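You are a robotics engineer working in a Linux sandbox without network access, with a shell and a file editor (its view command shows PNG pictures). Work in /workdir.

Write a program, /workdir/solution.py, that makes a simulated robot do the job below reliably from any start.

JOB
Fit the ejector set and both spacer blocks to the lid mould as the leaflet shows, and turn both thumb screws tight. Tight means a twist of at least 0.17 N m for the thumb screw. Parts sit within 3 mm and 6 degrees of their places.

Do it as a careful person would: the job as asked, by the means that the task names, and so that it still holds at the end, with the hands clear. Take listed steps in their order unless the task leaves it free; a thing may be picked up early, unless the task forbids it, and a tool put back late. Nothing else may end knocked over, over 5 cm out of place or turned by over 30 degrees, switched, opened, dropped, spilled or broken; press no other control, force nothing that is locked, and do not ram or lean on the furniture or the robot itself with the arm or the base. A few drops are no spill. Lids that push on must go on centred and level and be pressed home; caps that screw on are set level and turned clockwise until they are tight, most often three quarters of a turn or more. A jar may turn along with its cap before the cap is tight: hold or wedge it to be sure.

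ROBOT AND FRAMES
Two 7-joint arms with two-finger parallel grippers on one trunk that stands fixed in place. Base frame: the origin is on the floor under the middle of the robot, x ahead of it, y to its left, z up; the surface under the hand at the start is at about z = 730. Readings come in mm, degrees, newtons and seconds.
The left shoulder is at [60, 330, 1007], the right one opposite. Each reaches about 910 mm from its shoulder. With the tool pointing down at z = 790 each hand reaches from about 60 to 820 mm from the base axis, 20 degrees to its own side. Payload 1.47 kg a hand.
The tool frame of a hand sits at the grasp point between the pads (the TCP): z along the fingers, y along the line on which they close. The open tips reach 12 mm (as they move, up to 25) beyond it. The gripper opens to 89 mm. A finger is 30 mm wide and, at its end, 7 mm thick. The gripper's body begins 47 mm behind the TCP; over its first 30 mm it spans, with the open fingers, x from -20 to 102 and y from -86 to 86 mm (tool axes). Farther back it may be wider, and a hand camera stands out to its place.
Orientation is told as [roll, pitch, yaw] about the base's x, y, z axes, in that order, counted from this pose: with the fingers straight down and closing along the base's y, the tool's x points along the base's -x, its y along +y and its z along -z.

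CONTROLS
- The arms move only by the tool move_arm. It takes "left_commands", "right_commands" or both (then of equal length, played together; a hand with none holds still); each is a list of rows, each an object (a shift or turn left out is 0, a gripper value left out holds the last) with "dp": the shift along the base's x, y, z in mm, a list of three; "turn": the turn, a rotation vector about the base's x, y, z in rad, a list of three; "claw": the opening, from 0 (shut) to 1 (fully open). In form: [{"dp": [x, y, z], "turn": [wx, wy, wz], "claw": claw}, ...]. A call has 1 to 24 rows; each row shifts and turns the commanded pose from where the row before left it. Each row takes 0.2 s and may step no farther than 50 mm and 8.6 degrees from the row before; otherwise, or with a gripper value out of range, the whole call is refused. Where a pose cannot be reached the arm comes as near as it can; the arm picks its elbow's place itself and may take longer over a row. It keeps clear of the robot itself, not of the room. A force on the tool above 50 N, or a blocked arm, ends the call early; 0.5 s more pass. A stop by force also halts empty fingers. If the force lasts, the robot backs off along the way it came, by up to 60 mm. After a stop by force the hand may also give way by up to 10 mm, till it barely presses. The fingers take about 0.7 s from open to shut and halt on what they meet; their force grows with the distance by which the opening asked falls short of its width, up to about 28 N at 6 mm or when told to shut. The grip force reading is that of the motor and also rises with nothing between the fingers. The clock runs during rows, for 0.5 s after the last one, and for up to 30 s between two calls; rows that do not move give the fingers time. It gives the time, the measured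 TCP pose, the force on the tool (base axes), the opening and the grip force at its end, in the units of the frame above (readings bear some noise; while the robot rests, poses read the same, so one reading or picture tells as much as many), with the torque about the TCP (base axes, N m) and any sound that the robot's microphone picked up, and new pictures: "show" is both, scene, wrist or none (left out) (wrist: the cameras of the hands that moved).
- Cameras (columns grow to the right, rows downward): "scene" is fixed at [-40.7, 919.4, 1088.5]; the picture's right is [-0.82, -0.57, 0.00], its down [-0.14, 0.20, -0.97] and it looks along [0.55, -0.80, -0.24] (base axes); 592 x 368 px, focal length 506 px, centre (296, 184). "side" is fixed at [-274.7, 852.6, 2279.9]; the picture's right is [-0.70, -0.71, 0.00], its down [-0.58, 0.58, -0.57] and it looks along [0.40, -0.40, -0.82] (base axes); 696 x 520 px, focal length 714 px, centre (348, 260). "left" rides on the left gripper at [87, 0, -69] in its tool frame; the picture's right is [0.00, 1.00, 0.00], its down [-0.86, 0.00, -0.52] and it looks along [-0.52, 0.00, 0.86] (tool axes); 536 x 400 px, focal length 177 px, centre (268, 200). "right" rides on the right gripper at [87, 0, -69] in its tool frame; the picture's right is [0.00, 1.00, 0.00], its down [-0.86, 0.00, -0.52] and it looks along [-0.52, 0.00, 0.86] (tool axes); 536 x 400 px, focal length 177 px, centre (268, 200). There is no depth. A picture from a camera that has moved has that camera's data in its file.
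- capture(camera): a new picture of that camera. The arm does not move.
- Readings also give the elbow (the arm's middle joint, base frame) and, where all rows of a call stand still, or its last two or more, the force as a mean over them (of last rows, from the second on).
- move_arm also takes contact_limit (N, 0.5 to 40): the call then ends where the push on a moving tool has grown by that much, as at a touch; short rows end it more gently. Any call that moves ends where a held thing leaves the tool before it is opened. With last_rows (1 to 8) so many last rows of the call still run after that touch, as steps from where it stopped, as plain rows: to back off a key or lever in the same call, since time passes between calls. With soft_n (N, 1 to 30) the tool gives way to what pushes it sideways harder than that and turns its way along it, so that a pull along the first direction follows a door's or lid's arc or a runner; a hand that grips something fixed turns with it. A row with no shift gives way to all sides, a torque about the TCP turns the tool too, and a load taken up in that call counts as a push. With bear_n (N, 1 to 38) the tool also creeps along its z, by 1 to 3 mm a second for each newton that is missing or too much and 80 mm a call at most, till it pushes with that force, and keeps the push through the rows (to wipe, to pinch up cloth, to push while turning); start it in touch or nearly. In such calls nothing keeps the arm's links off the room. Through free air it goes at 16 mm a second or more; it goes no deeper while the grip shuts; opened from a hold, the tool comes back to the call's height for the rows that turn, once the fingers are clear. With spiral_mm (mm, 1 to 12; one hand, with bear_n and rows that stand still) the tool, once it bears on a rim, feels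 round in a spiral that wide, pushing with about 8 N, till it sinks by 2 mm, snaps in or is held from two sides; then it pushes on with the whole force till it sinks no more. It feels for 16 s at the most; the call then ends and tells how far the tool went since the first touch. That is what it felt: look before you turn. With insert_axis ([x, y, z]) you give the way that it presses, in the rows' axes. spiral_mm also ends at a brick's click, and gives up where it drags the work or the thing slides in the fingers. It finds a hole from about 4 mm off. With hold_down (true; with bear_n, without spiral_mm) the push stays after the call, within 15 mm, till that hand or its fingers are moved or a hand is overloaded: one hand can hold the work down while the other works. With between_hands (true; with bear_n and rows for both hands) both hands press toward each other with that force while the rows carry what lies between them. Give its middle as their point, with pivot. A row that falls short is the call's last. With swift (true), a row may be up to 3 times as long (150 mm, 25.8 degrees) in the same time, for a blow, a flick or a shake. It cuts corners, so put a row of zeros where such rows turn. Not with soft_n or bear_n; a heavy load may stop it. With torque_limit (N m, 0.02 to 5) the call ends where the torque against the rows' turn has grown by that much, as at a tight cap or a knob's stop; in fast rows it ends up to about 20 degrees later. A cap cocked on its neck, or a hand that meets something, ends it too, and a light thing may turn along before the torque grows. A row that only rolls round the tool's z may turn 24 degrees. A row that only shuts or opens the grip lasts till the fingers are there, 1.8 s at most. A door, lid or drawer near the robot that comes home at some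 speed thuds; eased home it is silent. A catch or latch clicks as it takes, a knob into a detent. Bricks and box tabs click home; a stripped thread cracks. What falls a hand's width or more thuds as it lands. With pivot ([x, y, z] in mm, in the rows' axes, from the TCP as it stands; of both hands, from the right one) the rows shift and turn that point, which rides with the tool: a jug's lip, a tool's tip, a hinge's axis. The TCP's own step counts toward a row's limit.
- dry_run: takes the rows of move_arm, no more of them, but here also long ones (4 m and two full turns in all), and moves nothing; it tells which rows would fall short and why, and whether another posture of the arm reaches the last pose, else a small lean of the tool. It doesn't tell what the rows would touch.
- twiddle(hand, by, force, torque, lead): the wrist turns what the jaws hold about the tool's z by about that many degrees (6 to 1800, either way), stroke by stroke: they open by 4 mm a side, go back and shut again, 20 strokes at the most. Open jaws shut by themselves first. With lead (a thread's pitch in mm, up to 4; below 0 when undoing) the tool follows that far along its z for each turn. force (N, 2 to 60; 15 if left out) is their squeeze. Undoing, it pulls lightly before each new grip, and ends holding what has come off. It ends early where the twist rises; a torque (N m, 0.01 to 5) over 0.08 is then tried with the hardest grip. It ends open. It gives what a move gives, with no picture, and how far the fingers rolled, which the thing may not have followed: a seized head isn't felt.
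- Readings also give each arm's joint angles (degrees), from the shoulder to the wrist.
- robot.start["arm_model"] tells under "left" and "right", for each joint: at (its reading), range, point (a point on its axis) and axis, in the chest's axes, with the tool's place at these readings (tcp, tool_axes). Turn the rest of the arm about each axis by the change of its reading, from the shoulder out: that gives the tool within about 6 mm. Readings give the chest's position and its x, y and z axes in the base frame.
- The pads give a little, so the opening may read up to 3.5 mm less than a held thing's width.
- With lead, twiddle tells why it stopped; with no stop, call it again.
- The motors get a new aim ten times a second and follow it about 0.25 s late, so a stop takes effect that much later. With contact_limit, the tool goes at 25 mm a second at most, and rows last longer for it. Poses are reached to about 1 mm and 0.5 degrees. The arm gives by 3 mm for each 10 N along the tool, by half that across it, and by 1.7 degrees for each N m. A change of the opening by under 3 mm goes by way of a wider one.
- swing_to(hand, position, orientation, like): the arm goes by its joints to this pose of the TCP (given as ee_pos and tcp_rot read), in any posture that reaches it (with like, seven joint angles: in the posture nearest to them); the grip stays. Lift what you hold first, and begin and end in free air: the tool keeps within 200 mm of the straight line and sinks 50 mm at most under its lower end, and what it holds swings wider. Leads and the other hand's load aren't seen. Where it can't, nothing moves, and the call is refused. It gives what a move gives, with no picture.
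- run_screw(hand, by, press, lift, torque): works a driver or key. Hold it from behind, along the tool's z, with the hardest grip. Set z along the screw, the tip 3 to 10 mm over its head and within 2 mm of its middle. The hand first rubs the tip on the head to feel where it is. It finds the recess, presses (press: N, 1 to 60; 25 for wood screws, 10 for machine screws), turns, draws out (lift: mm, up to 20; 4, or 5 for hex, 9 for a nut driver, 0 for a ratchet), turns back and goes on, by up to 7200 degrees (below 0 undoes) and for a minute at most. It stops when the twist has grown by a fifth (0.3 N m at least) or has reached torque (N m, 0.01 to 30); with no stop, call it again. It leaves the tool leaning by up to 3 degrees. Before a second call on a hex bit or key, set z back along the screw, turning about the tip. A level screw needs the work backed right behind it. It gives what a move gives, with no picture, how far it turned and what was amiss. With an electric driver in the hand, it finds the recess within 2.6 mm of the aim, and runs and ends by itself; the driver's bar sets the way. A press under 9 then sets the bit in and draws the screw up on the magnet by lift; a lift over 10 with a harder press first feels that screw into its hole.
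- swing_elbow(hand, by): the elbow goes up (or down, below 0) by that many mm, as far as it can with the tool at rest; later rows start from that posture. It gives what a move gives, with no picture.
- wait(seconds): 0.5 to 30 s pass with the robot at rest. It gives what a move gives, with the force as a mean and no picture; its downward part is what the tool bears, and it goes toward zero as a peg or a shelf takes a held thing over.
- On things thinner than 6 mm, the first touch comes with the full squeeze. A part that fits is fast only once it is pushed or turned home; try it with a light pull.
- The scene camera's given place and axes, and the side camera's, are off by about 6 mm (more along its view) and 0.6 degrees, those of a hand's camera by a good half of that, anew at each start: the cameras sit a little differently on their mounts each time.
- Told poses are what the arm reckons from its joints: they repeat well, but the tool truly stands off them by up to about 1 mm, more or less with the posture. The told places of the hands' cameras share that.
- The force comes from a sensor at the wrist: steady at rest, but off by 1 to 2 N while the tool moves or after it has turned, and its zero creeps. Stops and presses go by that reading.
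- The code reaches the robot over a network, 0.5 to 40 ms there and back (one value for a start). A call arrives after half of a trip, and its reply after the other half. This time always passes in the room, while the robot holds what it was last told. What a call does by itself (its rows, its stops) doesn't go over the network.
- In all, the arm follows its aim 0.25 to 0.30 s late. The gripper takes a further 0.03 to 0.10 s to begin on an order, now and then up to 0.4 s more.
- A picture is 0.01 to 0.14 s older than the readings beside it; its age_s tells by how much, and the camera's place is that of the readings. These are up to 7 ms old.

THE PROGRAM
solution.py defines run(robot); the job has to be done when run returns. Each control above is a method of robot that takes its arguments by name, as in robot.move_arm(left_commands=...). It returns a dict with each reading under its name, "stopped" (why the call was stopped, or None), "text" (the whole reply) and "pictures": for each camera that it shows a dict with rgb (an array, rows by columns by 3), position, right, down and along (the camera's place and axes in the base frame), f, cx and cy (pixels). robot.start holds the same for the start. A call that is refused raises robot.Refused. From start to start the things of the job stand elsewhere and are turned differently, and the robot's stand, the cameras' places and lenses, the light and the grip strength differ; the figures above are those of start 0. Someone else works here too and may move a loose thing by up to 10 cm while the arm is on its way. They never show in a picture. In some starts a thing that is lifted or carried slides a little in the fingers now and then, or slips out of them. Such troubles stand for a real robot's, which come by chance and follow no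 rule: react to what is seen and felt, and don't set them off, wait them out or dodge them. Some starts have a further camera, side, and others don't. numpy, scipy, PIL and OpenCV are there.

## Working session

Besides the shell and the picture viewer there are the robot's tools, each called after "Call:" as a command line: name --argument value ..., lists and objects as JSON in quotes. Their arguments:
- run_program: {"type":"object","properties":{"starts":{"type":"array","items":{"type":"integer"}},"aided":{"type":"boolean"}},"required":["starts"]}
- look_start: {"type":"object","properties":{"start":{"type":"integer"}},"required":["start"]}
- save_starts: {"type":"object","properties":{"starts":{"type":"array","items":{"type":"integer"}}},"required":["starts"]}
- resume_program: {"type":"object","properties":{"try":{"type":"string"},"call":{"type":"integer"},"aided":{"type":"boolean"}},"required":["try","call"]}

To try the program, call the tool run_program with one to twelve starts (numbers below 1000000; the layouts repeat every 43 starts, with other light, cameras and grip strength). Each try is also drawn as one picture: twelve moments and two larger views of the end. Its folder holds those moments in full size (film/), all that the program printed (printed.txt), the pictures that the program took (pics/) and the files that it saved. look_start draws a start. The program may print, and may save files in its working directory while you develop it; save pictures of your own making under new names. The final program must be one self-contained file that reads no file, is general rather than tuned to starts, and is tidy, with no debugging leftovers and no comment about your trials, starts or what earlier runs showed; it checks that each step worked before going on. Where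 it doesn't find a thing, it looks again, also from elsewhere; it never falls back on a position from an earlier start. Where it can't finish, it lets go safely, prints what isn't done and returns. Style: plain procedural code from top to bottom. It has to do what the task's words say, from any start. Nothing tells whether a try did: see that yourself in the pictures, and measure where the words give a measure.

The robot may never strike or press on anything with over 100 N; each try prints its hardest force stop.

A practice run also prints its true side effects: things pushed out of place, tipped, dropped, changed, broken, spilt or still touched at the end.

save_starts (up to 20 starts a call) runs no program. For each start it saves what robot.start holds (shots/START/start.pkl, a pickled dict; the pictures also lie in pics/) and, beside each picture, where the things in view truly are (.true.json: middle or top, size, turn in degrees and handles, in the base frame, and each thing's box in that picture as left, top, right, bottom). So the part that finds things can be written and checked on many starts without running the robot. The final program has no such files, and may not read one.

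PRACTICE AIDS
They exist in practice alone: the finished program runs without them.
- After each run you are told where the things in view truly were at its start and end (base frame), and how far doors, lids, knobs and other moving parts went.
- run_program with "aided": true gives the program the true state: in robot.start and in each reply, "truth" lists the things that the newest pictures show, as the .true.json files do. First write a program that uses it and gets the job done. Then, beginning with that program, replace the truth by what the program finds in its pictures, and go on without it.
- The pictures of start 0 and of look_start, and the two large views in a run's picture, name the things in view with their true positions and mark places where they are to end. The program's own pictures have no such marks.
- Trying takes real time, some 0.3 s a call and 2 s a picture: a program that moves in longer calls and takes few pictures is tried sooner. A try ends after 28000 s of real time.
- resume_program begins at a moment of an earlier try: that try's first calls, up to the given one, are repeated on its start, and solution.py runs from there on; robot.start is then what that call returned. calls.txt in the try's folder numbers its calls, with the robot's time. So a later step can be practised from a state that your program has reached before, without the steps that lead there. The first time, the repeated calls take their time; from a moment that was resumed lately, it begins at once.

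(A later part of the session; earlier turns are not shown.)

```bash
cd /workdir; cat src/00_head.py src/37_search.py
```

```text
"""Fits the ejector set and both spacer blocks to the lid mould, in the leaflet's order.

Lengths are in mm and angles in degrees. Poses are 4 x 4 matrices in the base frame unless named
otherwise. The mould's frame lies in the middle of its foot, x away from the robot and y along it.
A part's frame lies in the middle of its underside, as the part stands when it is fitted.
"""

import contextlib
import functools
import itertools

import cv2
import numpy as np
from scipy import ndimage
from scipy.optimize import least_squares
from scipy.spatial.transform import Rotation

# ---------------------------------------------------------------- the robot

UP = np.array([0.0, 0.0, 1.0])
POINTING_DOWN = np.diag([-1.0, 1.0, -1.0])
HANDS = ("left", "right")
SHOULDER = {"left": np.array([60.0, 330.0, 1007.0]), "right": np.array([60.0, -330.0, 1007.0])}
WRIST = np.array([0.0, 0.0, -247.0])
WRIST_BULK = 140.0
WRIST_REACH = (215.0, 714.0)
EASY_REACH = 695.0
FULL_REACH = 717.0
FULL_OPENING = 89.0
HALF_FINGER = 15.0
# A finger and its links, as (thickness from the pad's face, half width, from and to how far behind the tip).
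FINGER_PIECES = [(7.5, HALF_FINGER, 0, 20), (12.5, 10, 9.5, 20), (13.5, HALF_FINGER, 20, 44),
                 (25, 18, 44, 54), (38, 18, 54, 100), (51, 12, 61, 90)]
RELEASE_ROOM = 9.0

# ---------------------------------------------------------------- the kit

TABLE_Z = 730.0
BOARD_THICKNESS = 12.0
MOULD_TOP = 52.0
PILLAR_SPOTS = [(0, 78), (0, -78)]
PIN_SPOTS = [(26, -48), (26, 48), (-26, -48), (-26, 48)]
SCREW_SPOTS = [(0, 38), (0, -38)]
SPACER_SPOTS = [(62, 0), (-62, 0)]
DOWEL_SPOTS = [(0, 70), (0, -70)]
MOULD_HOLES = [(*spot, 6.3) for spot in PILLAR_SPOTS] + [(*spot, 3.5) for spot in PIN_SPOTS]

# Solids are (round or not, x, y, half size in x, half size in y, lowest z, highest z).
FIXTURES = [
    (False, 100, 0, 345, 590, -50, -BOARD_THICKNESS),                       # table
    (False, -40, 0, 170, 440, -BOARD_THICKNESS, 0),                         # board
    (False, 125, 0, 5, 440, 0, 24),                                         # its rail
    (False, 0, 0, 75, 115, 0, MOULD_TOP),                                   # mould
    (False, -155, 270, 13, 89, 0, 22),                                      # rack of the pins
    (False, -155, -270, 13, 98, 0, 22),                                     # rack of pillars and screws
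    *[(False, 50, y, 35, 5, 0, 9) for y in (-333, -207, 207, 333)],         # battens under the plates
    *[(True, x, y, 4, 4, MOULD_TOP, 65) for x, _ in SPACER_SPOTS for _, y in DOWEL_SPOTS],
]
# The range of x in which a falling part is neither near the table's edge nor over the trench behind the mould.
SAFE_STRIP = (-145, 50)
LEAFLET = [(False, 260 + 18 * step, 0, 100, 300, -12, 18 + 30 * step) for step in range(9)]

PLATE_RIM = [(37, 33), (37, 92), (34, 95), (-34, 95), (-37, 92), (-37, 33), (-22, 27.5), (-22, -27.5),
             (-37, -33), (-37, -92), (-34, -95), (34, -95), (37, -92), (37, -33), (22, -27.5), (22, 27.5)]
PLATE_SOLIDS = [(False, 0, 63, 37, 32, 0, 10), (False, 0, -63, 37, 32, 0, 10), (False, 0, 0, 22, 31, 0, 10)]
PLATE_HOLES = [(*spot, 6.4) for spot in PILLAR_SPOTS] + [(*spot, 3.2) for spot in SCREW_SPOTS]

# In the leaflet's order.
# stores: where the kit keeps such parts.  spots, level: where they belong.
# travel: the way down from first meeting their counterpart.  mates: their points that must line up.
# holds: for fitting, best first, as (height on the part, width there, reach of the finger tips past it).
# other holds: further ones, for getting them out of a tight spot.
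# drops: heights over their place from which they may slide home by themselves.
# rests: turns about their y in which they come to lie.  asides: turns about y and x for laying them down.
PARTS = {
    "guide pillar": {
        "solids": [(True, 0, 0, 4.5, 4.5, 0, 3), (True, 0, 0, 6, 6, 3, 67), (True, 0, 0, 4.5, 4.5, 67, 70)],
        "rings": [(4.5, 0), (4.5, 70)], "holes": [], "height": 70, "either end up": True,
        "stores": [(-155, -192, 0), (-155, -242, 0)], "spots": PILLAR_SPOTS, "level": 30, "travel": 22,
        "mates": [(0, 0)], "holds": [(57, 12, 13), (61, 12, 9)], "other holds": [(35, 12, 8)],
        "drops": [0, 6], "rests": [90, 90, 90, 0], "asides": [(90, 0), (0, 0)]},
    "spring sleeve": {
        "solids": [(True, 0, 0, 12.5, 12.5, 0, 20)],
        "rings": [(12.25, 0.5), (12.1, 20)], "holes": [(0, 0, 6.6)], "height": 20, "either end up": True,
        "stores": [], "spots": PILLAR_SPOTS, "level": 52, "travel": 48,
        "mates": [(0, 0)], "holds": [(11.5, 25, 8.5), (14, 25, 6)], "other holds": [],
        "drops": [0, 6, 12, 20, 28], "rests": [0, 90], "asides": [(0, 0), (90, 0)]},
    "pin plate": {
        "solids": PLATE_SOLIDS, "rim": PLATE_RIM,
        "holes": PLATE_HOLES + [(*spot, 5.4) for spot in PIN_SPOTS], "height": 10, "either end up": False,
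        "stores": [(50, 270, 9)], "spots": [(0, 0)], "level": 72, "travel": 28,
        "mates": PILLAR_SPOTS, "holds": [(5, 44, 11), (5, 44, 7), (5.7, 44, 4.2)], "other holds": [(5.7, 74, 4.2)],
        "drops": [0], "rests": [0], "asides": [(0, 0)]},
    "ejector pin": {
        "solids": [(True, 0, 0, 2.5, 2.5, 0, 68), (True, 0, 0, 5, 5, 68, 72)],
        "rings": [(2, 0), (5, 68), (4.7, 72)], "holes": [], "height": 72, "either end up": False,
        "stores": [(-155, y, 0) for y in (201, 247, 293, 339)], "spots": PIN_SPOTS, "level": 10, "travel": 68,
        "mates": [(0, 0)], "holds": [(70, 10, 14)], "other holds": [(48, 5, 8), (22, 5, 8)],
        "drops": [22, 30, 38], "rests": [88, 88, 88, 88, 0, 180], "asides": [(88, 0), (60, 0)]},
    "back plate": {
        "solids": PLATE_SOLIDS, "rim": PLATE_RIM,
        "holes": PLATE_HOLES, "height": 10, "either end up": False,
        "stores": [(50, -270, 9)], "spots": [(0, 0)], "level": 82, "travel": 18,
        "mates": PILLAR_SPOTS, "holds": [(5, 44, 9), (5.7, 44, 4.2)], "other holds": [(5.7, 74, 4.2)],
        "drops": [0, 6], "rests": [0], "asides": [(0, 0)]},
    "thumb screw": {
        "solids": [(True, 0, 0, 2.5, 2.5, 0, 15), (True, 0, 0, 5.5, 5.5, 15, 25), (True, 0, 0, 12.3, 12.3, 25, 38)],
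        "rings": [(2, 0), (5.5, 15), (12.3, 25), (12, 38)], "holes": [], "height": 38, "either end up": False,
        "stores": [(-155, -294, 7), (-155, -348, 7)], "spots": SCREW_SPOTS, "level": 81, "travel": 11,
        "mates": [(0, 0)], "holds": [(31.5, 25, 10.5)], "other holds": [(18, 11, 8)],
        "drops": [0], "rests": [90, 90, 68, 68, 0, 180], "asides": [(90, 0), (60, 0)]},
    "spacer block": {
        "solids": [(False, 0, 0, 11, 95, 0, 48)], "rim": [(11, 95), (-11, 95), (-11, -95), (11, -95)],
        "holes": [(*spot, 4.6) for spot in DOWEL_SPOTS], "height": 48, "either end up": True,
        "stores": [], "spots": SPACER_SPOTS, "level": 52, "travel": 13,
        "mates": DOWEL_SPOTS, "holds": [(35, 22, 13), (39, 22, 9)], "other holds": [],
        "drops": [0], "rests": [0, 90], "asides": [(0, 0), (0, 90), (90, 0)]},
}
RODS = ("guide pillar", "ejector pin")
RACKED = ("guide pillar", "ejector pin", "thumb screw")
SCREW_SEAT = 77.0
SCREW_LEAD = 1.0
# In N m: what is aimed at, and what leaves room for the sensor's noise over the 0.17 asked for.
SCREW_TORQUE = 0.27
LEAST_SCREW_TORQUE = 0.21

# ---------------------------------------------------------------- looking for parts

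WORK_AREA_MIDDLE = (520, 0, TABLE_Z + BOARD_THICKNESS)
TABLE_AREA = np.array([[-245, -540], [118, 540]])
SURVEYS = [[(-180, 110, 0), (-170, 360, 0), (5, 370, 0), (5, 130, 0)],
           [(-90, 0, 60), (-200, 200, 60), (-110, 420, 40), (60, 280, 70), (60, 220, -70), (-90, 300, -70)]]
# For each round of a search: how many guesses are kept, how far they are varied, how much the edges are blurred.
SEARCH_ROUNDS = [(400, 7, 4), (200, 7, 4), (120, 5, 2), (60, 4, 2), (40, 3, 2), (30, 2, 1), (20, 1.5, 1), (12, 1, 1)]

STATE = {}


class Trouble(Exception):
    """A step did not work out and may be tried again."""


class Impossible(Exception):
    """The job cannot be finished."""


# ---------------------------------------------------------------- searching pictures for a part that may lie anyhow

def colour_map(view, kind):
    """How much each pixel has the colour of a kind of part, from 0 to 1."""
    red, green, blue = np.moveaxis(np.log(view["rgb"] + 12), 2, 0)
    if kind == "spring sleeve":
        excess = np.minimum(red - green - 0.25, red - 2 * green + blue)
    elif kind == "thumb screw":
        excess = np.minimum(green - blue - 0.3, red - green + 0.3)
    elif kind == "back plate":
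        excess = blue - red - 0.1
    elif kind == "ejector pin":
        around = cv2.medianBlur(view["rgb"][..., 1].astype(np.uint8), 31).astype(np.float32)
        excess = np.abs(np.log(around + 12) - green) - 0.15
    elif kind == "spacer block":
        excess = np.minimum(0.45 - (red - blue), 0.55 - 2 * (2 * green - red - blue))
    else:
        excess = 0.55 - np.abs(red - blue)
    return cv2.blur(np.clip(excess / 0.25, 0, 1), (3, 3))


def new_edges(view, part):
    """A picture's thinned edges as vectors of twice their angle; those of known things count less."""
    uu, uv, vv = np.moveaxis(slopes(view), 2, 0)
    strength, angle = np.sqrt(np.hypot(uu - vv, 2 * uv)), np.arctan2(2 * uv, uu - vv)
    du, dv = (np.int16(1e4 * strength * turn(angle / 2)) for turn in (np.cos, np.sin))
    weight = (cv2.Canny(du, dv, 120, 250, L2gradient=True) > 0) * strength ** 2 / (strength ** 2 + 0.035 ** 2)
    novelty = free_mask(view).copy()
    eye, others = camera_pose(view)[:3, 3], surroundings(part)
    known = [(STATE["mould"], fixture_edges()[:, 0], fixture_edges()[:, 1])]
    known += [(other["pose"], *outline(other["kind"], other["pose"], eye)) for other in STATE["parts"]
              if other is not part and other["pose"] is not None]
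    for pose, points, courses in known:
        points, courses = apply(pose, points), courses @ pose[:3, :3].T
        seen = (first_hit(others, eye, points, -0.5) > 1) & (apply(inverse(camera_pose(view)), points)[:, 2] > 20)
        lines = project(view, np.stack([points - courses / 2, points + courses / 2], 1)[seen])
        cv2.polylines(novelty, list(np.round(lines).astype(np.int32)), False, 0.25, 3)
    weight *= novelty * free_mask(view)
    return np.dstack([-weight * np.cos(angle), -weight * np.sin(angle)])


def known_depth(view, bodies):
    """For each pixel how deep the sight goes before it meets a known body or the hand."""
    height, width = view["rgb"].shape[:2]
    pixels = np.stack(np.meshgrid(np.arange(1.5, width, 4), np.arange(1.5, height, 4)), -1)
    rays = np.dstack([(pixels - view["centre"]) / view["f"], np.ones(pixels.shape[:2])])
    camera = camera_pose(view)
    depth = first_hit(bodies, camera[:3, 3], apply(camera, rays.reshape(-1, 3)), -2.0).reshape(rays.shape[:2])
    return cv2.resize(depth.astype(np.float32), (width, height), interpolation=cv2.INTER_NEAREST) * free_mask(view)


def clues(view, part):
    """For each blur a map of new edges, of the part's colour and of the known depth."""
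    edges, rest = new_edges(view, part), [colour_map(view, part["kind"]), known_depth(view, surroundings(part))]
    return {blur: np.dstack([cv2.GaussianBlur(edges, (0, 0), blur) * 2.5 * blur, *rest]) for blur in (4.0, 2.0, 1.0)}


def core_of(kind):
    """A few points well inside the widest piece of a part."""
    _, _, _, half_x, _, low, high = max(PARTS[kind]["solids"], key=lambda solid: solid[3])
    places = (0.7 * half_x, -0.7 * half_x) if is_round(kind) else (-86, -55, 0, 55, 86)
    return np.array([[0, y, (low + high) / 2] for y in places])


def rough_match(views, maps, kind, poses):
    """How well, from 0 to 1, the clues in some pictures fit a part at each of very many poses."""
    edges = edges_of(kind)
    edges = edges[np.linspace(0, len(edges) - 1, 56 if len(poses) > 5000 else 180).astype(int)].astype(np.float32)
    core = core_of(kind)
    found, in_sight, whole = np.zeros((3, len(poses)))
    for view, clue in zip(views, maps):
        camera = camera_pose(view)
        local = inverse(camera) @ poses
        middles = local[:, :3, 3] + local[:, :3, 2] * PARTS[kind]["height"] / 2
        near = np.flatnonzero((np.linalg.norm(middles, axis=1) < 430)
                              & (np.abs(middles[:, :2]) < middles[:, 2:] * view["centre"] / view["f"]).all(1))
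        for batch in in_batches(near, 2000):
            axes = (local[batch, :3, :3] @ facing(kind, poses[batch], camera[:3, 3])).astype(np.float32)
            place = local[batch, :3, 3].astype(np.float32)
            eye = -np.einsum("nji,nj->ni", axes, place)
            turned_to = np.any([eye @ edges[:, i].T > (edges[:, 0] * edges[:, i]).sum(1) for i in (2, 3)], 0)
            x, y, z = (axes[:, i] @ edges[:, 0].T + place[:, i:i + 1] for i in range(3))
            dx, dy, dz = (axes[:, i] @ np.float32(unit(edges[:, 1]).T) for i in range(3))
            u, v = x / np.maximum(z, 1), y / np.maximum(z, 1)
            du, dv = dx - u * dz, dy - v * dz
            size = du * du + dv * dv + 1e-6
            values = sample(clue, np.dstack([u, v]) * np.float32(view["f"]) + np.float32(view["centre"]))
            agreement = (values[..., 0] * (du * du - dv * dv) + values[..., 1] * 2 * du * dv) / size
            weight = turned_to * np.sqrt(np.minimum(size, 1))
            seen = weight * (z < values[..., 3] + 2)
            colour = sample(clue, project(view, core @ axes.transpose(0, 2, 1) + place[:, None], frame()))[..., 2]
            found[batch] += (seen * np.clip(agreement, -0.1, 1)).sum(1) * (0.5 + 0.5 * colour.mean(1))
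            in_sight[batch] += 0.8 * seen.sum(1) + 0.2 * weight.sum(1)
            whole[batch] = np.maximum(whole[batch], weight.sum(1))
    return found / (in_sight + 0.5 * whole + 1)


def rests_on(kind, heights, guesses):
    """For guesses of x, y and turns about y, x and z: a part's axes, and how high each point holds its middle."""
    axes = Rotation.from_euler("yxz", guesses[:, 2:], degrees=True).as_matrix()
    x, y, z = (np.float32(axes[:, i]) @ bearing_points(kind).T for i in range(3))
    return axes, height_under(heights, np.dstack([x, y]) + np.float32(guesses[:, None, :2])) - z


@functools.cache
def bearing_points(kind):
    cloud = part_skin(kind) if is_round(kind) else edges_of(kind)[:, 0]
    return np.float32(cloud[np.linspace(0, len(cloud) - 1, 120).astype(int)] - UP * PARTS[kind]["height"] / 2)


def in_batches(rows, size):
    return [rows[first:first + size] for first in range(0, len(rows), size)]


def at_rest(kind, heights, guesses):
    """The poses of a part's middle for some guesses, let down onto a height map."""
    poses = np.tile(np.eye(4), (len(guesses), 1, 1))
    for batch in in_batches(np.arange(len(poses)), 4000):
        poses[batch, :3, :3], holds = rests_on(kind, heights, guesses[batch])
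        poses[batch, :3, 3] = np.column_stack([guesses[batch, :2], holds.max(1)])
    return poses


def dropped_anyhow(kind, heights, low, high):
    """500 guesses of a part that has come down between two corners and has tipped as far as it can."""
    random, count = STATE["random"], 500
    rest = random.choice(PARTS[kind]["rests"])
    guesses = random.uniform([*low, rest, 0, 0], [*high, rest, 0, 360], (count, 5))
    fine, coarse = (np.append(0, np.outer(steps, (1, -1))) for steps in ((2, 4, 6, 9, 13, 18, 25, 35), (7, 14, 24)))
    tips = np.array(list(itertools.product(fine, [0]) if is_round(kind) else itertools.product(coarse, fine)))
    lifts = np.float32(np.tan(np.radians(tips)) * [-1, 1] @ turn_about([0, 1, 0], rest)[:2] @ bearing_points(kind).T)
    holds = rests_on(kind, heights, guesses)[1].T.copy()
    guesses[:, 2:4] += tips[np.argmin([(holds - lift[:, None]).max(0) for lift in lifts], 0)]
    return guesses


def distinct(kind, poses, scores, count, apart):
    """The indices of the best poses that are not alike."""
    axis = poses[:, :3, 2] * max(PARTS[kind]["height"] / 2, 1.5 * apart)
    marks = [poses[:, :3, 3] + poses[:, :3, 2] * PARTS[kind]["height"] / 2,
             axis if not PARTS[kind]["either end up"] else np.abs(axis),
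             np.abs(poses[:, :3, 1]) * (0 if is_round(kind) else 90)]
    marks, left, chosen = np.hstack(marks), np.argsort(-scores)[:40 * count], []
    while len(left) and len(chosen) < count:
        chosen.append(left[0])
        left = left[np.linalg.norm(marks[left] - marks[left[0]], axis=1) > apart]
    return chosen


def rate(views, maps, kind, heights, guesses):
    """The poses for some guesses, their matches, and how likely they are: a tilt needs something to prop it up."""
    poses, rests = at_rest(kind, heights, guesses), np.array(PARTS[kind]["rests"])
    tilted = np.flatnonzero(~np.isin(guesses[:, 2], rests) | (guesses[:, 3] != 0))
    tilts = guesses[tilted] * [0, 0, 1, 1, 0]
    tilts[:, 2] -= rests[np.abs(tilts[:, 2:3] - rests).argmin(1)]
    likely = np.ones(len(poses))
    likely[tilted] = np.where(np.abs(tilts).max(1) < 55, 0.93, 0.75)
    for axis in (2, 3):
        eased = at_rest(kind, heights, guesses[tilted] - np.clip(tilts, -6, 6) * (np.arange(5) == axis))
        likely[tilted[eased[:, 2, 3] < poses[tilted, 2, 3] - 0.7]] = 0.6
    poses = poses @ frame(-UP * PARTS[kind]["height"] / 2)
    return poses, rough_match(views, maps, kind, poses) * likely, likely


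def search(part, views, low, high, samples, apart, seats=()):
    """Likely poses of a part with its middle between two corners, or in a seat, as (match, pose), best first."""
    kind, others, random = part["kind"], surroundings(part), STATE["random"]
    maps, heights = [clues(view, part) for view in views], height_map(others)
    maps = {blur: [clue[min(blur, 2) if is_round(kind) else blur] for clue in maps] for blur in (4, 2, 1)}
    tilts = np.array([0, 0, 2, 0, 0] if is_round(kind) else [0, 0, 1.2, 0.8, 0])
    level = np.array([1, 1, 0, 0, 2 if is_round(kind) else 0.6])
    guesses = np.concatenate([dropped_anyhow(kind, heights, low, high) for _ in range(samples // 500)])
    guesses += random.normal(0, 13, guesses.shape) * tilts * (random.random(guesses.shape) < 0.1)
    poses, scores, likely = rate(views, maps[4], kind, heights, guesses)
    for count, step, blur in SEARCH_ROUNDS:
        guesses = np.repeat(guesses[distinct(kind, poses, scores, count, apart * (1 if count < 50 else 0.6))], 70, 0)
        size = step * random.choice([0.3, 1, 2.5], len(guesses)) * (np.arange(len(guesses)) % 70 > 0)
        changes = random.normal(0, 1, guesses.shape) * size[:, None]
        guesses += changes * (level + tilts * (random.random(guesses.shape) < 0.3))
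        guesses[:, :2] = np.clip(guesses[:, :2], low, high)
        poses, scores, likely = rate(views, maps[blur], kind, heights, guesses)
        best = scores.reshape(-1, 70).argmax(1) + np.arange(0, len(guesses), 70)
        guesses, poses, scores, likely = guesses[best], poses[best], scores[best], likely[best]

    def match_at(pose):
        rough = rough_match(views, maps[1], kind, pose[None])[0]
        return np.sqrt(max(rough, 0) * edge_match(views, kind, [pose], others)[0])

    def best_of(choices, weight):
        choice = choices[rough_match(views, maps[1], kind, choices).argmax()]
        match = weight * match_at(choice)
        if kind in RODS and abs(choice[2, 2]) < 0.8:
            # Unlike the edge of a table or of a shadow, a lying rod does not go on beyond its ends.
            match -= 0.7 * (max(match_at(choice @ frame(end * PARTS[kind]["height"] * UP)) for end in (1, -1)) - 0.13)
        return match, choice

    results = []
    for i in distinct(kind, poses, scores, 6, apart):
        freedom = np.array([3, 3, 2, 3, 3, 3] if likely[i] < 1 else [3, 3, 0.4, 0.3, 0.3, 3])
        pose = refine(views, kind, poses[i], freedom, others)
        results.append(best_of(np.array([pose, poses[i]]), likely[i]))
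    results += [best_of(seat, 1.05) for seat in seats]
    return sorted(results, key=lambda result: -result[0])
```

```bash
cd /workdir; cat src/50_planning.py
```

```text
# ---------------------------------------------------------------- planning

def reach_cost(hand, pose):
    """How awkward a tool pose is for an arm; infinite where it cannot be had."""
    outward = apply(pose, WRIST) - SHOULDER[hand]
    distance = np.linalg.norm(outward)
    if not WRIST_REACH[0] < distance < WRIST_REACH[1] or pose[:2, 2] @ unit(outward[:2]) > 0.55:
        return np.inf
    twist = abs(yaw_and_tilt(hand, pose)[0] - bearing(hand, pose[:3, 3]) - 180)
    if twist > 160:
        return np.inf
    across = -pose[1, 3] * np.sign(SHOULDER[hand][1])
    return max(distance - 660, 0) / 15 + max(270 - distance, 0) / 20 + (twist / 110) ** 4 + max(across + 100, 0) / 150


def tilt_cost(tools):
    tilt = np.degrees(np.arccos(np.clip(-tools[..., 2, 2], -1, 1)))
    return tilt / 11 + np.maximum(tilt - 60, 0) / 8 + 8 * np.abs(tools[..., 2, 1])


def room_cost(tool, openings, bodies):
    gap = min(clearance(tool, opening, bodies) for opening in openings)
    return np.inf if gap < 0.8 else max(6 / gap - 1, 0)


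def symmetries(kind):
    return np.array([frame(axes=turn_about(UP, yaw)) for yaw in range(0, 360, 15 if is_round(kind) else 180)])


def tidied(kind, pose):
    """The same placing of a part, told with its z up where it has no top, and a round one's y level."""
    if PARTS[kind]["either end up"] and pose[2, 2] < 0:
        pose = pose @ end_for_end(kind)
    if is_round(kind) and abs(pose[2, 2]) < 0.97:
        pose = pose @ frame(axes=turn_about(UP, heading_of(pose[2, :2])))
    return pose


def end_for_end(kind):
    return frame(UP * PARTS[kind]["height"], turn_about([0, 1, 0], 180))


@functools.cache
def grips(kind, for_fitting):
    """Ways to hold a part, as (cost, the tool's pose in the part's frame, the width between the fingers)."""
    shape, ways = PARTS[kind], []
    shifts = (0,) if is_round(kind) else (0, 20, -20, 40, -40) if kind == "spacer block" else (0, 46, -46, 70, -70)
    for lean, along, aside in itertools.product(range(-165, 181, 15), shifts, (0, 6, -6, 11, -11)):
        if aside and (not is_round(kind) or lean == 0):
            continue
        cost = abs(along) / 12 + abs(aside) / 5
        axes = tool_axes(0 if is_round(kind) else 90, lean)
        for rank, (height, width, reach) in enumerate(shape["holds"] + ([] if for_fitting else shape["other holds"])):
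            if "plate" in kind and bool(along) != (width > 50):
                continue
            for depth in {reach, *((8.0, 5.5, 4.0, 2.8, 2.0) if is_round(kind) and abs(lean) >= 30 else ())}:
                place = [0, along, height] + axes @ [aside, 0, depth - finger_reach(width)]
                ways.append((cost + 1.5 * rank + max(16 / depth - 2, 0), frame(place, axes), width))
        if not for_fitting and "plate" not in kind and abs(lean) <= 45 and not along:
            for side, depth in itertools.product((90, -90), (12, 9, 5, 1.2)):
                axes = turn_about(UP, 90) @ turn_about([1, 0, 0], side) @ tool_axes(0, lean)
                place = UP * shape["height"] / 2 + axes @ [aside, 0, depth - finger_reach(shape["height"])]
                inward = unit(axes[:, 2] * [1, 0, 0])
                ways += [(cost + 4 + (12 - depth + out) / 3, frame(place - out * inward, axes), shape["height"])
                         for out in ((0,) if is_round(kind) else (0, 4, 8))]
    return ways


def is_refused(hand, tool):
    """Whether a tool pose is like one that has turned out to be out of reach or blocked."""
    return any(np.linalg.norm(tool[:3, 3] - pose[:3, 3]) < 25 and np.abs(tool - pose)[:3, :3].max() < 0.15
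               for other, pose in STATE["refused"] + STATE["blocked"] if other == hand)


def best_stand(hand, poses, grip, variants, bodies, steepest, lift, like=None):
    """Of some poses of a part, the one where a grip is had best, as (cost, pose, variant).

    A variant is (cost, the openings that need room, the height by which the tool is raised).
    It is better for the tool to be turned like the pose `like`.
    """
    tools = poses @ grip
    choices = []
    for i in np.flatnonzero((-tools[:, 2, 2] > np.cos(np.radians(steepest))) & (np.abs(tools[:, 2, 1]) < 0.65)):
        cost = tilt_cost(tools[i]) + max(reach_cost(hand, tools[i]), reach_cost(hand, moved(tools[i], lift * UP)))
        if like is not None:
            cost += abs(yaw_and_tilt(hand, tools[i])[0] - yaw_and_tilt(hand, like)[0]) / 100
        if cost < np.inf and not is_refused(hand, tools[i]):
            choices += [(cost + variant[0], i, variant) for variant in variants]
    best = (np.inf, None, None)
    for cost, i, variant in sorted(choices):
        if cost > best[0] - 0.3:
            break
        cost += room_cost(moved(tools[i], variant[2] * UP), variant[1], bodies)
        if cost < best[0]:
            best = (cost, poses[i], variant)
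    return best


def best_plan(part, targets, for_fitting):
    """The best hand, grip and poses by which a part gets to one of some poses, or None."""
    kind, shape, others = part["kind"], PARTS[part["kind"]], surroundings(part)
    starts = part["pose"] @ symmetries(kind)
    if shape["either end up"]:
        starts = np.concatenate([starts, starts @ end_for_end(kind)])
    ways = [(cost + tilt_cost(starts @ grip).min() + tilt_cost(targets @ grip).min(), cost, grip, width)
            for cost, grip, width in grips(kind, for_fitting)]
    least, plan = 34.0, None
    for bound, cost, grip, width in sorted(ways, key=lambda way: way[0]):
        if bound > least - 1:
            break
        if clearance(part["pose"] @ grip, width + 10, [(part["pose"], shape["solids"])]) < 3:
            continue
        openings = [(extra, (width + room, width), 0) for extra, room in ((0, 24), (0.7, 14), (2, 8))
                    if width + room < FULL_OPENING]
        heights = shape["drops"] if for_fitting else (0, 4, 8, 12) if kind in RACKED else (0,)
        drops = [((drop - heights[0]) / (6 if for_fitting else 2), (width + RELEASE_ROOM, width), drop)
                 for drop in heights]
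        for hand, choices in itertools.product(HANDS, [starts] if is_round(kind) else starts[:, None]):
            pick_cost, start, opening = best_stand(hand, choices, grip, openings, others, 64, 50)
            if cost + pick_cost < least:
                place_cost, target, drop = best_stand(hand, targets, grip, drops, others,
                                                      92 if for_fitting else 64, shape["travel"] + 8, start @ grip)
                if cost + pick_cost + place_cost < least:
                    least = cost + pick_cost + place_cost
                    plan = {"hand": hand, "grip": grip, "width": width, "start": start, "opening": opening[1][0],
                            "target": target, "drop": drop[2]}
    dbg("plan", kind, least, plan and (plan["hand"], plan["width"], plan["opening"], plan["drop"], plan["grip"][:3, 3].round(1).tolist(), [(round(yaw_and_tilt(plan["hand"], plan[e] @ plan["grip"])[0]), np.degrees(yaw_and_tilt(plan["hand"], plan[e] @ plan["grip"])[1]).round().tolist()) for e in ("start", "target")]))
    return plan


def within_reach(hand, goals):
    """Asks the robot whether an arm gets through some poses."""
    text = order("dry_run", **{f"{hand}_commands": rows_through(hand, goals, 300.0, 45.0)})["text"]
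    return "fall short" not in text


def plan_move(part, targets, for_fitting):
    """The best plan that the robot says it can follow, or None."""
    STATE["refused"] = []
    for _ in range(12):
        plan = best_plan(part, targets, for_fitting) if len(targets) else None
        if plan is None:
            break
        hand, pick, place = plan["hand"], plan["start"] @ plan["grip"], plan["target"] @ plan["grip"]
        take_turn(hand)
        way = [moved(pick, 60 * UP), pick, moved(pick, 60 * UP), moved(place, PARTS[part["kind"]]["travel"] * UP),
               moved(place, plan["drop"] * UP)]
        if not within_reach(hand, way[:2]):
            STATE["refused"].append((hand, pick))
        elif not within_reach(hand, way):
            STATE["refused"].append((hand, place))
        else:
            return plan
    return None


def resting_places(part, turns):
    """Poses of a part on free stretches of the board, after turns about y and x; of a plate also on its battens."""
    kind, mould = part["kind"], STATE["mould"]
    others = [(mould, FIXTURES[2:])] + surroundings(part)[1:]
    spots = grid(mould @ frame([-40, 0, 5]), 120, 390, 15.0).reshape(-1, 3)
    room = np.minimum(distance_to(others, spots, 70.0), apply(inverse(mould), spots)[:, 0] + 205)
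    room -= 0.05 * np.linalg.norm(spots - part["pose"][:3, 3], axis=1)
    rest = Rotation.from_euler("yx", turns, degrees=True).as_matrix()
    stores = mould @ frame(PARTS[kind]["stores"][0]) @ symmetries(kind) if "plate" in kind else []
    poses = [pose for pose in stores if distance_to(others[1:], apply(pose, part_skin(kind))).min() > 5]
    while len(poses) < 40 and room.max() > 20:
        spot = spots[room.argmax()]
        room[np.linalg.norm(spots - spot, axis=1) < 150] = -np.inf
        for yaw, roll in itertools.product(range(0, 360, 30), (0, 180)):
            axes = turn_about(UP, yaw) @ rest @ turn_about(UP, roll)
            pose = frame(spot, axes) @ frame(-UP * PARTS[kind]["height"] / 2)
            pose = moved(pose, UP * (mould[2, 3] - apply(pose, part_skin(kind))[:, 2].min()))
            if distance_to(others, apply(pose, part_skin(kind))).min() > 20:
                poses.append(pose)
    return np.array(poses)


def ways_out(part):
    """Level shifts that a part is free to make, as (cost, way); first those that take it farthest into the open."""
    others, cloud = surroundings(part), apply(part["pose"], part_skin(part["kind"]))
    heights = height_map(others, 150.0)
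    crowd = ndimage.gaussian_filter(np.float32(heights > cloud[:, 2].min() + 6), 15)
    crowd += 3 * ndimage.gaussian_filter(np.float32(heights < TABLE_Z - 50), 20)
    ways = []
    for heading in range(0, 360, 15):
        for length in range(5, 165, 5):
            way = turn_about(UP, heading) @ [length, 0, 0]
            if distance_to(others, cloud + way + 2 * UP).min() < -2:
                break
            if length % 20 == 0:
                ways.append((60 * height_under(crowd, (cloud + way)[None, :, :2]).mean() + length / 25, way))
    return sorted(ways, key=lambda choice: choice[0])


def pushes_along(part, way):
    """Poses from which shut fingers push a part along a way, as (cost, hand, pose); best in line with its middle."""
    kind, others, random = part["kind"], surroundings(part), STATE["random"]
    body, cloud = [(part["pose"], PARTS[kind]["solids"])], part_skin(kind)
    inside = np.clip(cloud, cloud.min(0) + 3, cloud.max(0) - 3) * ([0, 0, 1] if is_round(kind) else 1)
    choices = []
    for point in random.choice(apply(part["pose"], inside), 300):
        askew = Rotation.from_rotvec(random.normal(0, 18, 3) * (random.random(3) < 0.35), degrees=True).as_matrix()
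        axes = tool_axes(heading_of(way) + 90 * random.integers(4)) @ askew
        touch = [13 * random.integers(-1, 2), 5.5 * random.integers(-1, 2), finger_reach(0) - 0.5]
        tool = frame(point - axes @ touch, axes)
        if min(clearance(moved(tool, share * way), 0, others) for share in (0, 0.5)) < 1.5:
            continue
        while (gap := distance_to(body, apply(tool, gripper_skin(0))).min()) < 3:
            tool = moved(tool, min(gap - 3, -1) * unit(way))
        path = [15 * UP, 35 * UP, *np.outer(np.linspace(0, 1, 9), way)]
        if all(clearance(moved(tool, step), 0, others) > 1.5 for step in path):
            beside = np.linalg.norm(np.cross(point - middle_of(kind, part["pose"]), unit(way)))
            cost = beside / 5 + tilt_cost(tool) + room_cost(tool, (0,), others)
            choices += [(cost + max(reach_cost(hand, moved(tool, step)) for step in path), hand, tool)
                        for hand in HANDS if not is_refused(hand, tool)]
    return choices


def plan_push(part):
    """A hand, a pose of its shut fingers beside a part, and the way along which they push it; or None."""
    least, plan = np.inf, None
    for bound, way in ways_out(part):
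        if bound > least - 3:
            break
        for cost, hand, tool in pushes_along(part, way):
            if bound + cost < least:
                least, plan = bound + cost, (hand, tool, way)
    dbg("pushplan", part["kind"], least, plan and (plan[0], plan[2].round().tolist(), (plan[1][:3, 3] - STATE["mould"][:3, 3]).round().tolist(), plan[1][:3, 2].round(1).tolist(), round(yaw_and_tilt(plan[0], plan[1])[0])))
    return plan
```

```bash
cd /workdir; cat src/70_handling.py src/90_run.py
```

```text
# ---------------------------------------------------------------- picking up and setting down

def held_pose(hand):
    return tool_pose(hand) @ STATE["held"][hand]["in hand"]


def take_hold(part, plan):
    """Goes to a part, makes sure that it is still there, and shuts the fingers on it."""
    hand, kind, grip, opening = plan["hand"], part["kind"], plan["grip"], plan["opening"]
    part["pose"] = plan["start"]
    top = apply(part["pose"], part_skin(kind))[:, 2].max()
    grasp = part["pose"] @ grip
    travel(hand, moved(grasp, UP * (max(top + 16, STATE["mould"][2, 3] + 56) - lowest_point(grasp, opening))), opening)
    STATE["tag"] = "hover " + kind  # dbg
    view = look(hand)
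    if not confirm(part, view, 4.0):
        lose(part, middle_of(kind, part["pose"]))
        raise Trouble(f"the {kind} is not where it was")
    for other in miss_parts([view]):
        raise Trouble(f"the {other} is not where it was")
    grasp = part["pose"] @ grip
    gap = lowest_point(tool_pose(hand), opening) - top
    if go(hand, at_height(grasp, tool_pose(hand)[2, 3] - gap + 6), step=5.0, contact_limit=5) \
            or (go(hand, grasp, step=4.0, contact_limit=5) and pose_gap(tool_pose(hand), grasp)[0] > 2.5):
        STATE["blocked"].append((hand, grasp))
        lose(part, middle_of(kind, part["pose"]))
        raise Trouble(f"the fingers met something at the {kind}")
    if pose_gap(tool_pose(hand), grasp)[0] > 0.9:
        shift(hand, 0.7 * (grasp[:3, 3] - tool_pose(hand)[:3, 3]))
    if not -4.0 < set_opening(hand, 0) - plan["width"] < 2.5:
        set_opening(hand, opening)
        STATE["blocked"].append((hand, grasp))
        lose(part, middle_of(kind, part["pose"]))
        raise Trouble(f"the fingers did not close well on the {kind}")
    error = inverse(tool_pose(hand)) @ grasp
    pitch = Rotation.from_matrix(error[:3, :3]).as_rotvec(degrees=True)[1]
    part["in hand"] = frame(error[:3, 3] * [1, 0, 1], turn_about([0, 1, 0], pitch)) @ inverse(grip)
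    part["width"], part["stayed"] = plan["width"], False
    STATE["held"][hand] = part


def check_hold(hand):
    """Looks how the held part sits in the fingers, where it may have slid. False if that cannot be made out."""
    part = STATE["held"][hand]
    STATE["tag"] = "held " + part["kind"]  # dbg
    kind, view, pose = part["kind"], look(hand), held_pose(hand)
    slides = np.append(0, np.arange(2.5, 16, 0.5))
    match = edge_match([view], kind, [moved(pose, -slide * UP) for slide in slides], not_along=UP)
    if match.max() > match[0] + 0.15:
        pose = moved(pose, -slides[match.argmax()] * UP)
    if match.max() < least_match(kind) and not is_round(kind):
        swung = [nudged(view["tool"], [0, 0, 0, 0, pitch, 0]) @ part["in hand"] for pitch in range(-16, 17, 2)]
        pose = best_shift([view], kind, swung, 45, 1.5, plane=view["tool"][:3, [0, 2]].T)[0][1]
    freedom = [0.4, 0.2, 0.2, 0.5, 1.0, 0.3] if is_round(kind) else [3, 0.3, 2, 0.5, 3, 0.5]
    pose = refine([view], kind, pose, np.array(freedom), about=view["tool"] @ frame([0, 0, 15]))
    dbg("hold", match[0], match.max(), slides[match.argmax()], edge_match([view], kind, [pose]), pose[:3, 3] - held_pose(hand)[:3, 3], pose_gap(pose, held_pose(hand))[1])
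    mark(view, kind, held_pose(hand), pose)  # dbg
    if edge_match([view], kind, [pose])[0] < 0.8 * least_match(kind):
        return False
    part["in hand"] = inverse(view["tool"]) @ pose
    return True


def nudge(hand, pose, gain=0.7, **options):
    """Shifts the held part to a pose's height and most of the way sideways; the joints stick a little."""
    return shift(hand, (pose[:3, 3] - held_pose(hand)[:3, 3]) * [gain, gain, 1], **options)


def let_go(hand):
    part = STATE["held"][hand]
    part["pose"], STATE["held"][hand] = held_pose(hand), None
    set_opening(hand, part["width"] + RELEASE_ROOM)


def set_down(hand, pose, drop=0.0):
    """Sets the held part down where it can rest, and leaves it to be looked at again."""
    part = STATE["held"][hand]
    carry(hand, moved(pose, (drop + 15) * UP))
    check_hold(hand)
    go(hand, moved(pose, (drop + 10) * UP) @ inverse(part["in hand"]))
    nudge(hand, moved(pose, -6 * UP), step=2.0, contact_limit=4)
    let_go(hand)
    top = apply(pose, part_skin(part["kind"]))[:, 2].max()
    shift(hand, UP * (top + 15 - lowest_point(tool_pose(hand), 40)), step=12.0)
    part["pose"] = tidied(part["kind"], pose)


# ---------------------------------------------------------------- fitting

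def fitted(kind):
    return [part for part in STATE["parts"] if part["kind"] == kind and part["spot"] is not None]


def home_of(kind, spot):
    return STATE["mould"] @ frame([*spot, PARTS[kind]["level"]])


def entry_of(kind, home):
    """The pose at which a part first meets its counterpart, as that was last seen."""
    entry = moved(home, PARTS[kind]["travel"] * UP)
    mates = apply(entry, [[x, y, 0] for x, y in PARTS[kind]["mates"]])
    if kind in ("spring sleeve", "pin plate", "back plate"):
        seen = np.array([apply(pillar["pose"], [0, 0, 70]) for pillar in fitted("guide pillar")])
    elif kind in ("ejector pin", "thumb screw"):
        plate = fitted("pin plate" if kind == "ejector pin" else "back plate")[0]
        seen = apply(plate["pose"], [[x, y, 10] for x, y in PARTS[kind]["spots"]])
    else:
        return entry
    seen = seen[np.linalg.norm(mates[:, None] - seen, axis=2).argmin(1)]
    turn = heading_of(seen[0] - seen[-1]) - heading_of(mates[0] - mates[-1])
    dbg("entry", (seen - mates)[:, :2])
    return frame(entry[:3, 3] + (seen - mates).mean(0) * [1, 1, 0], turn_about(UP, turn) @ entry[:3, :3])


def misalignment(kind, pose, wanted):
    """How far a part is beside a pose, in x and y of that pose, and how far its turn shifts its mates."""
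    relative = inverse(wanted) @ pose
    return np.array([relative[0, 3], relative[1, 3], relative[1, 0] * PARTS[kind]["mates"][0][1]])


def mate_gap(difference):
    return np.hypot(np.abs(difference[..., 0]) + np.abs(difference[..., 2]), difference[..., 1])


def line_up(hand, pose):
    """Brings the held part to a pose just over its counterpart. True if it touches on the way."""
    part = STATE["held"][hand]
    if go(hand, moved(pose, 2 * UP) @ inverse(part["in hand"]), step=2.5, contact_limit=3):
        return True
    for _ in range(3):
        if nudge(hand, pose, contact_limit=3):
            return True
        if np.linalg.norm(misalignment(part["kind"], held_pose(hand), pose)[:2]) < 0.35:
            break
    return False


def engage(hand, entry, tries):
    """Lowers the held part until it is well into its counterpart, feeling round where it is not."""
    part = STATE["held"][hand]
    kind, arm = part["kind"], PARTS[part["kind"]]["mates"][0][1]
    doubt = 0.6 if tool_pose(hand)[2, 2] < -0.8 else 1.1
    guesses = STATE["random"].standard_t(3, (1500, 3)) * [doubt, 0.6, 0.4 * bool(arm)]
    weights, aim = np.ones(len(guesses)), np.zeros(3)
    for attempt in range(tries):
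        pose = nudged(entry, [aim[0], aim[1], 2.5, 0, 0, np.degrees(aim[2] / max(arm, 1))])
        line_up(hand, pose)
        for limit in (3, 7):
            stopped = shift(hand, UP * (entry[2, 3] - 6.5 - held_pose(hand)[2, 3]), step=1.2, contact_limit=limit)
            depth = entry[2, 3] - held_pose(hand)[2, 3]
            dbg("engage", aim, misalignment(kind, held_pose(hand), entry), "depth", depth, bool(stopped))
            if depth > 4.5:
                return
            if depth < 0.7:
                break
        beside_recess = kind == "ejector pin" and depth < -3
        if depth < -1.5 and not beside_recess:
            part["in hand"] = inverse(tool_pose(hand)) @ moved(held_pose(hand), depth * UP)
        weights *= np.where(mate_gap(guesses - misalignment(kind, held_pose(hand), entry)) < 0.9, 0.1, 1.0)
        aim = guesses[((mate_gap(guesses[:400, None] - guesses) < 0.9) @ weights).argmax()]
        shift(hand, 4 * UP)
        if beside_recess and attempt > 0:
            break
    raise Trouble(f"the {kind} does not go on")


def push_home(hand, goal):
    """Takes the held part down to a pose, with growing force. Returns how far it stays above."""
    for limit in (7, 12, 16):
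        stopped = nudge(hand, moved(goal, -1.5 * UP), 1.0, step=4.0, contact_limit=limit)
        left = held_pose(hand)[2, 3] - goal[2, 3]
        dbg("push", left, misalignment(STATE["held"][hand]["kind"], held_pose(hand), goal), bool(stopped))
        if not stopped or left < 1.0:
            break
    return left


def press_home(part, home):
    """Presses on a part in its place with the finger tips. Returns how far its top stands too high."""
    kind, opening = part["kind"], 17 if part["kind"] == "spring sleeve" else 0
    STATE["refused"], choices, others = [], [], surroundings(part)
    for hand, lean in itertools.product(HANDS, (0, 15, 30)):
        axes = tool_axes(0 if is_round(kind) else 90, lean)
        tips = frame(UP * PARTS[kind]["height"] - axes @ [-HALF_FINGER * bool(lean), 0, finger_reach(opening)], axes)
        cost, pose, _ = best_stand(hand, home @ symmetries(kind), tips, [(0, (opening,), 8)], others, 45, 20)
        if pose is not None:
            cost += pose_gap(tool_pose(hand), pose)[0] / 100
            choices.append((cost, hand, pose @ tips))
    if not choices:
        raise Trouble(f"the {kind} cannot be pressed home")
    _, hand, touch = min(choices, key=lambda choice: choice[0])
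    take_turn(hand)
    height = max(touch[2, 3] + part["pose"][2, 3] - home[2, 3] + 10, STATE["mould"][2, 3] + 135)
    travel(hand, at_height(touch, height), opening)
    go(hand, at_height(touch, tool_pose(hand)[2, 3] - 4))
    go(hand, moved(touch, -4 * UP), step=3.0, contact_limit=9)
    left = tool_pose(hand)[2, 3] - touch[2, 3]
    dbg("press", kind, left)
    return hand, left


def twist_borne(hand, part):
    """Grips the thumb screw under the hand and turns it on in small steps, over which the pads may slip and catch.

    Returns the greatest twist that it was felt to bear in two readings at rest.
    """
    play(hand, 3 * [{"turn": (np.radians(20) * UP).tolist()}])
    zero, twists = reading(hand, "moment")[2], [0.0, 0.0]
    set_opening(hand, 0)
    for _ in range(35):
        play(hand, [{"turn": (np.radians(-2) * UP).tolist()}] + still(1))
        twists.append(reading(hand, "moment")[2] - zero)
        if sorted(twists)[-2] >= SCREW_TORQUE:
            break
    dbg("twists", np.array(twists[2:]), reading(hand, "grasp_force"))
    set_opening(hand, part["width"] + RELEASE_ROOM + 3)
    return sorted(twists)[-2]


def tighten(hand, part, home):
    """Runs a thumb screw in until it stops, and draws it up until the wrist feels that it is tight."""
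    STATE["held"][hand] = None
    for _ in range(5):
        reply = order("twiddle", hand=hand, by=1800, force=20, torque=SCREW_TORQUE, lead=SCREW_LEAD)
        twist = twist_borne(hand, part) if reply["stopped"] else 0.0
        if twist >= LEAST_SCREW_TORQUE:
            print(f"the thumb screw is tight: it bears {twist:.2f} N m")
            part["pose"] = moved(home, UP * (SCREW_SEAT - PARTS["thumb screw"]["level"]))
            return
    lose(part, home[:3, 3])
    raise Trouble("the thumb screw does not get tight")


def check_place(hand, part, home):
    """Looks that a part sits in its place, and notes how it and what the next part goes on now stand."""
    rise(hand, 128)
    set_opening(hand, 80)
    STATE["tag"] = "after " + part["kind"]  # dbg
    view = look(hand)
    part["pose"] = home
    seen = pin_is_seated([view], home) if part["kind"] == "ejector pin" else confirm(part, view, 1.0)
    if not seen or pose_gap(part["pose"], home)[0] > 3:
        lose(part, home[:3, 3])
        raise Trouble(f"the {part['kind']} is not seen in its place")
    beneath = {"spring sleeve": "guide pillar", "pin plate": "guide pillar", "thumb screw": "back plate"}
    for other in fitted(beneath.get(part["kind"])):
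        if np.linalg.norm(other["pose"][:2, 3] - home[:2, 3]) < 100:
            confirm(other, view, 1.0)


def fit_once(part, home):
    """One go at getting a part into its place. False if it could only be brought into a better position."""
    kind = part["kind"]
    beside, above = np.split(middle_of(kind, part["pose"]) - middle_of(kind, home), [2])
    nearly = 5 if kind == "thumb screw" or part.pop("pressed", False) else PARTS[kind]["travel"] - 3
    in_place = np.linalg.norm(beside) < 3 and above < nearly and part["pose"][2, 2] > 0.99
    left = np.inf
    if not in_place or kind == "thumb screw":
        plan = plan_move(part, home @ symmetries(kind), True)
        if plan is None:
            set_aside(part)
            return False
        hand, home = plan["hand"], plan["target"]
        take_hold(part, plan)
        if not in_place:
            entry = entry_of(kind, home)
            carry(hand, moved(entry, 16 * UP))
            engage(hand, entry, 10 if check_hold(hand) else 4)
            left = plan["drop"] + push_home(hand, moved(home, plan["drop"] * UP))
        if kind == "thumb screw" and tool_pose(hand)[2, 2] < -0.995:
            tighten(hand, part, home)
            home, left = part["pose"], np.inf
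        else:
            let_go(hand)
            if kind == "thumb screw":
                part["pose"] = home
                return False
    if left > 1.0:
        hand, left = press_home(part, home)
        part["pressed"] = True
        if abs(left) > 2.0:
            lose(part, home[:3, 3])
            raise Trouble(f"the {kind} is not felt at its height")
    check_place(hand, part, home)
    return True


def set_aside(part):
    """Lays a part down where, and as, it can be taken better; pushes it into the open if it cannot be taken."""
    for turns in PARTS[part["kind"]]["asides"]:
        plan = plan_move(part, resting_places(part, turns), False)
        if plan is not None:
            take_hold(part, plan)
            set_down(plan["hand"], plan["target"], plan["drop"])
            return
    push = plan_push(part)
    if push is not None:
        hand, start, way = push
        take_turn(hand)
        travel(hand, at_height(start, *clear_heights([start], gripper_skin(0), skyline())), 0)
        if go(hand, start, step=5.0, contact_limit=4):
            STATE["blocked"].append((hand, start))
        else:
            shift(hand, way, step=5.0, contact_limit=8)
            shift(hand, -5 * unit(way))
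    lose(part, middle_of(part["kind"], part["pose"]))
    raise Trouble(f"the {part['kind']} cannot be taken as it lay")


def lay_down(hand):
    """Sets the held part down on a free stretch of the board, if there is one where this grip fits."""
    part = STATE["held"][hand]
    check_hold(hand)
    part["pose"], STATE["refused"] = held_pose(hand), []
    drops = [(drop / 2, (part["width"] + RELEASE_ROOM,), drop) for drop in (0, 4, 8, 12)]
    for turns in PARTS[part["kind"]]["asides"]:
        places = resting_places(part, turns).reshape(-1, 4, 4)
        _, pose, drop = best_stand(hand, places, inverse(part["in hand"]), drops, surroundings(part), 64, 20)
        if pose is not None:
            set_down(hand, pose, drop[2])
            return


def free_hands():
    """Lays down whatever is still held, and lifts both hands clear."""
    for hand in HANDS:
        part = STATE["held"][hand]
        if part is not None:
            try:
                lay_down(hand)
            except Trouble as trouble:
                print(trouble)
        if STATE["held"][hand] is not None:
            let_go(hand)
        elif reading(hand, "width") > 2 and reading(hand, "grasp_force") > 3:
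            set_opening(hand, reading(hand, "width") + RELEASE_ROOM)
        if part is not None and part["pose"] is not None:
            lose(part, middle_of(part["kind"], part["pose"]))
        rise(hand, 130)


def fit(kind, spot):
    """Fits one part, finding it again and starting over where a step fails."""
    dbg("=====", kind, spot)
    home = home_of(kind, spot)
    for _ in range(10):
        try:
            for part in 2 * STATE["parts"]:
                if part["pose"] is None and (part["kind"] == kind or part.get("misses", 0) < 2):
                    find(part)
            loose = [part for part in STATE["parts"]
                     if part["kind"] == kind and part["spot"] is None and part["pose"] is not None]
            if not loose:
                raise Impossible(f"one {kind} is nowhere to be seen")
            part = min(loose, key=lambda other: pose_gap(other["pose"], home)[0] - 1000 * ("near" in other))
            if fit_once(part, home):
                part["spot"] = spot
                return
        except Trouble as trouble:
            print(f"{trouble}; trying again")
            free_hands()
    raise Impossible(f"one {kind} could not be fitted")


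# ---------------------------------------------------------------- the job

def start_state(robot):
    STATE.clear()
    STATE.update({"robot": robot, "reading": robot.start, "mould": frame(WORK_AREA_MIDDLE), "mount": {},
                  "parts": [], "blocked": [], "step": (None, None), "random": np.random.default_rng(0),
                  "offset": dict.fromkeys(HANDS, frame()), "held": dict.fromkeys(HANDS)})
    for hand in HANDS:
        picture = robot.start["pictures"][hand]
        camera = frame(picture["position"], np.array([picture["right"], picture["down"], picture["along"]]).T)
        STATE["mount"][hand] = inverse(tool_pose(hand)) @ camera


def get_ready():
    """Finds the mould and calibrates both hands' cameras on it, until the two agree where it is."""
    for _ in range(3):
        try:
            STATE["mould"] = find_mould()
            park("right")
            STATE["mould"] = calibrate("left")
            park("left")
            seen = calibrate("right")
            distance, angle = pose_gap(seen, STATE["mould"])
            if distance > 20 or angle > 5:
                raise Trouble("the two hands do not agree where the mould is")
            STATE["offset"]["right"] = STATE["mould"] @ inverse(seen)
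            return
        except Trouble as trouble:
            print(f"{trouble}; trying again")
            for hand in HANDS:
                park(hand)
    raise Impossible("the lid mould could not be located")


def run(robot):
    steps = [(kind, spot) for kind, shape in PARTS.items() for spot in shape["spots"]]
    start_state(robot)
    try:
        get_ready()
        take_stock()
        while steps:
            STATE["step"] = steps[0]
            fit(*steps[0])
            steps.pop(0)
    except (Impossible, Trouble, robot.Refused) as reason:
        print(f"Stopping: {reason}. Not fitted: {', '.join(kind for kind, _ in steps)}.")
    with contextlib.suppress(Trouble, robot.Refused):
        free_hands()
    for hand in HANDS:
        with contextlib.suppress(Trouble, robot.Refused):
            park(hand)
```

```bash
cd /workdir; cat dev/ed.py; cat dev/tmem.py | head -60; cat dev/x_after.py
```

```text
def sub(p, *pairs):
    p='/workdir/'+p; s=open(p).read()
    for a,b in zip(pairs[::2],pairs[1::2]):
        assert s.count(a)==1,(p,s.count(a),a)
        s=s.replace(a,b)
    open(p,'w').write(s)
exec(open('/workdir/dev/lib.py').read())
import resource,tracemalloc
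V=load('030_start866647');fresh()
rss=lambda:resource.getrusage(0).ru_maxrss//1024
ov=[v for v in V if 'survey' in v['stack']];del V
print(len(ov),rss())
p={'kind':'spacer block','pose':None,'spot':None};STATE['parts'].append(p)
c=STATE['mould'][:2,3]
tracemalloc.start()
search(p,ov,c+TABLE_AREA[0],c+TABLE_AREA[1],250000,40);print([x>>20 for x in tracemalloc.get_traced_memory()]);tracemalloc.reset_peak()
search(p,ov[:3],c+TABLE_AREA[0],c+TABLE_AREA[1],30000,8);print([x>>20 for x in tracemalloc.get_traced_memory()])


_job = run
def run(robot):
    _job(robot)
    print(' | '.join(l for l in _OUT if l.startswith('twists')))
    h = "right" if STATE["mould"][1, 3] < 0 else "left"
    def rel(y):
        th=_things(order("capture",camera=h))
        s=min([t for t in th if t['name']=='thumb screw'],key=lambda t:abs(t['centre'][1]-y));p=[t for t in th if t['name']=='back plate'][0]
        return s['yaw']-p['yaw']
    for part in fitted("thumb screw"):
        x, y, z = apply(part["pose"], [0, 0, 0])
        z = STATE["mould"][2, 3] + 124
        go(h,frame([x,y,z+90],tool_axes(180)),opening=38)
        lift_elbow(h)
        go(h,frame([x,y,z+30],tool_axes(180)))
        go(h,frame([x,y,z],tool_axes(180)),step=5.0,contact_limit=5)
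        m0=reading(h,"moment")[2];r0=rel(y);w=set_opening(h,0);out=[]
        for step in range(25):
            play(h,[{"turn":[0,0,np.radians(-1.5)]}]+still(1))
            m=reading(h,"moment")[2]-m0
            out.append('%.2f'%m)
            if m>0.215: break
        print('END screw: bore',' '.join(out[-4:]),'after',len(out),'steps; it turned',(rel(y)-r0+180)%360-180)
        set_opening(h,38)
        go(h,frame([x,y,z+90],tool_axes(180)))
```

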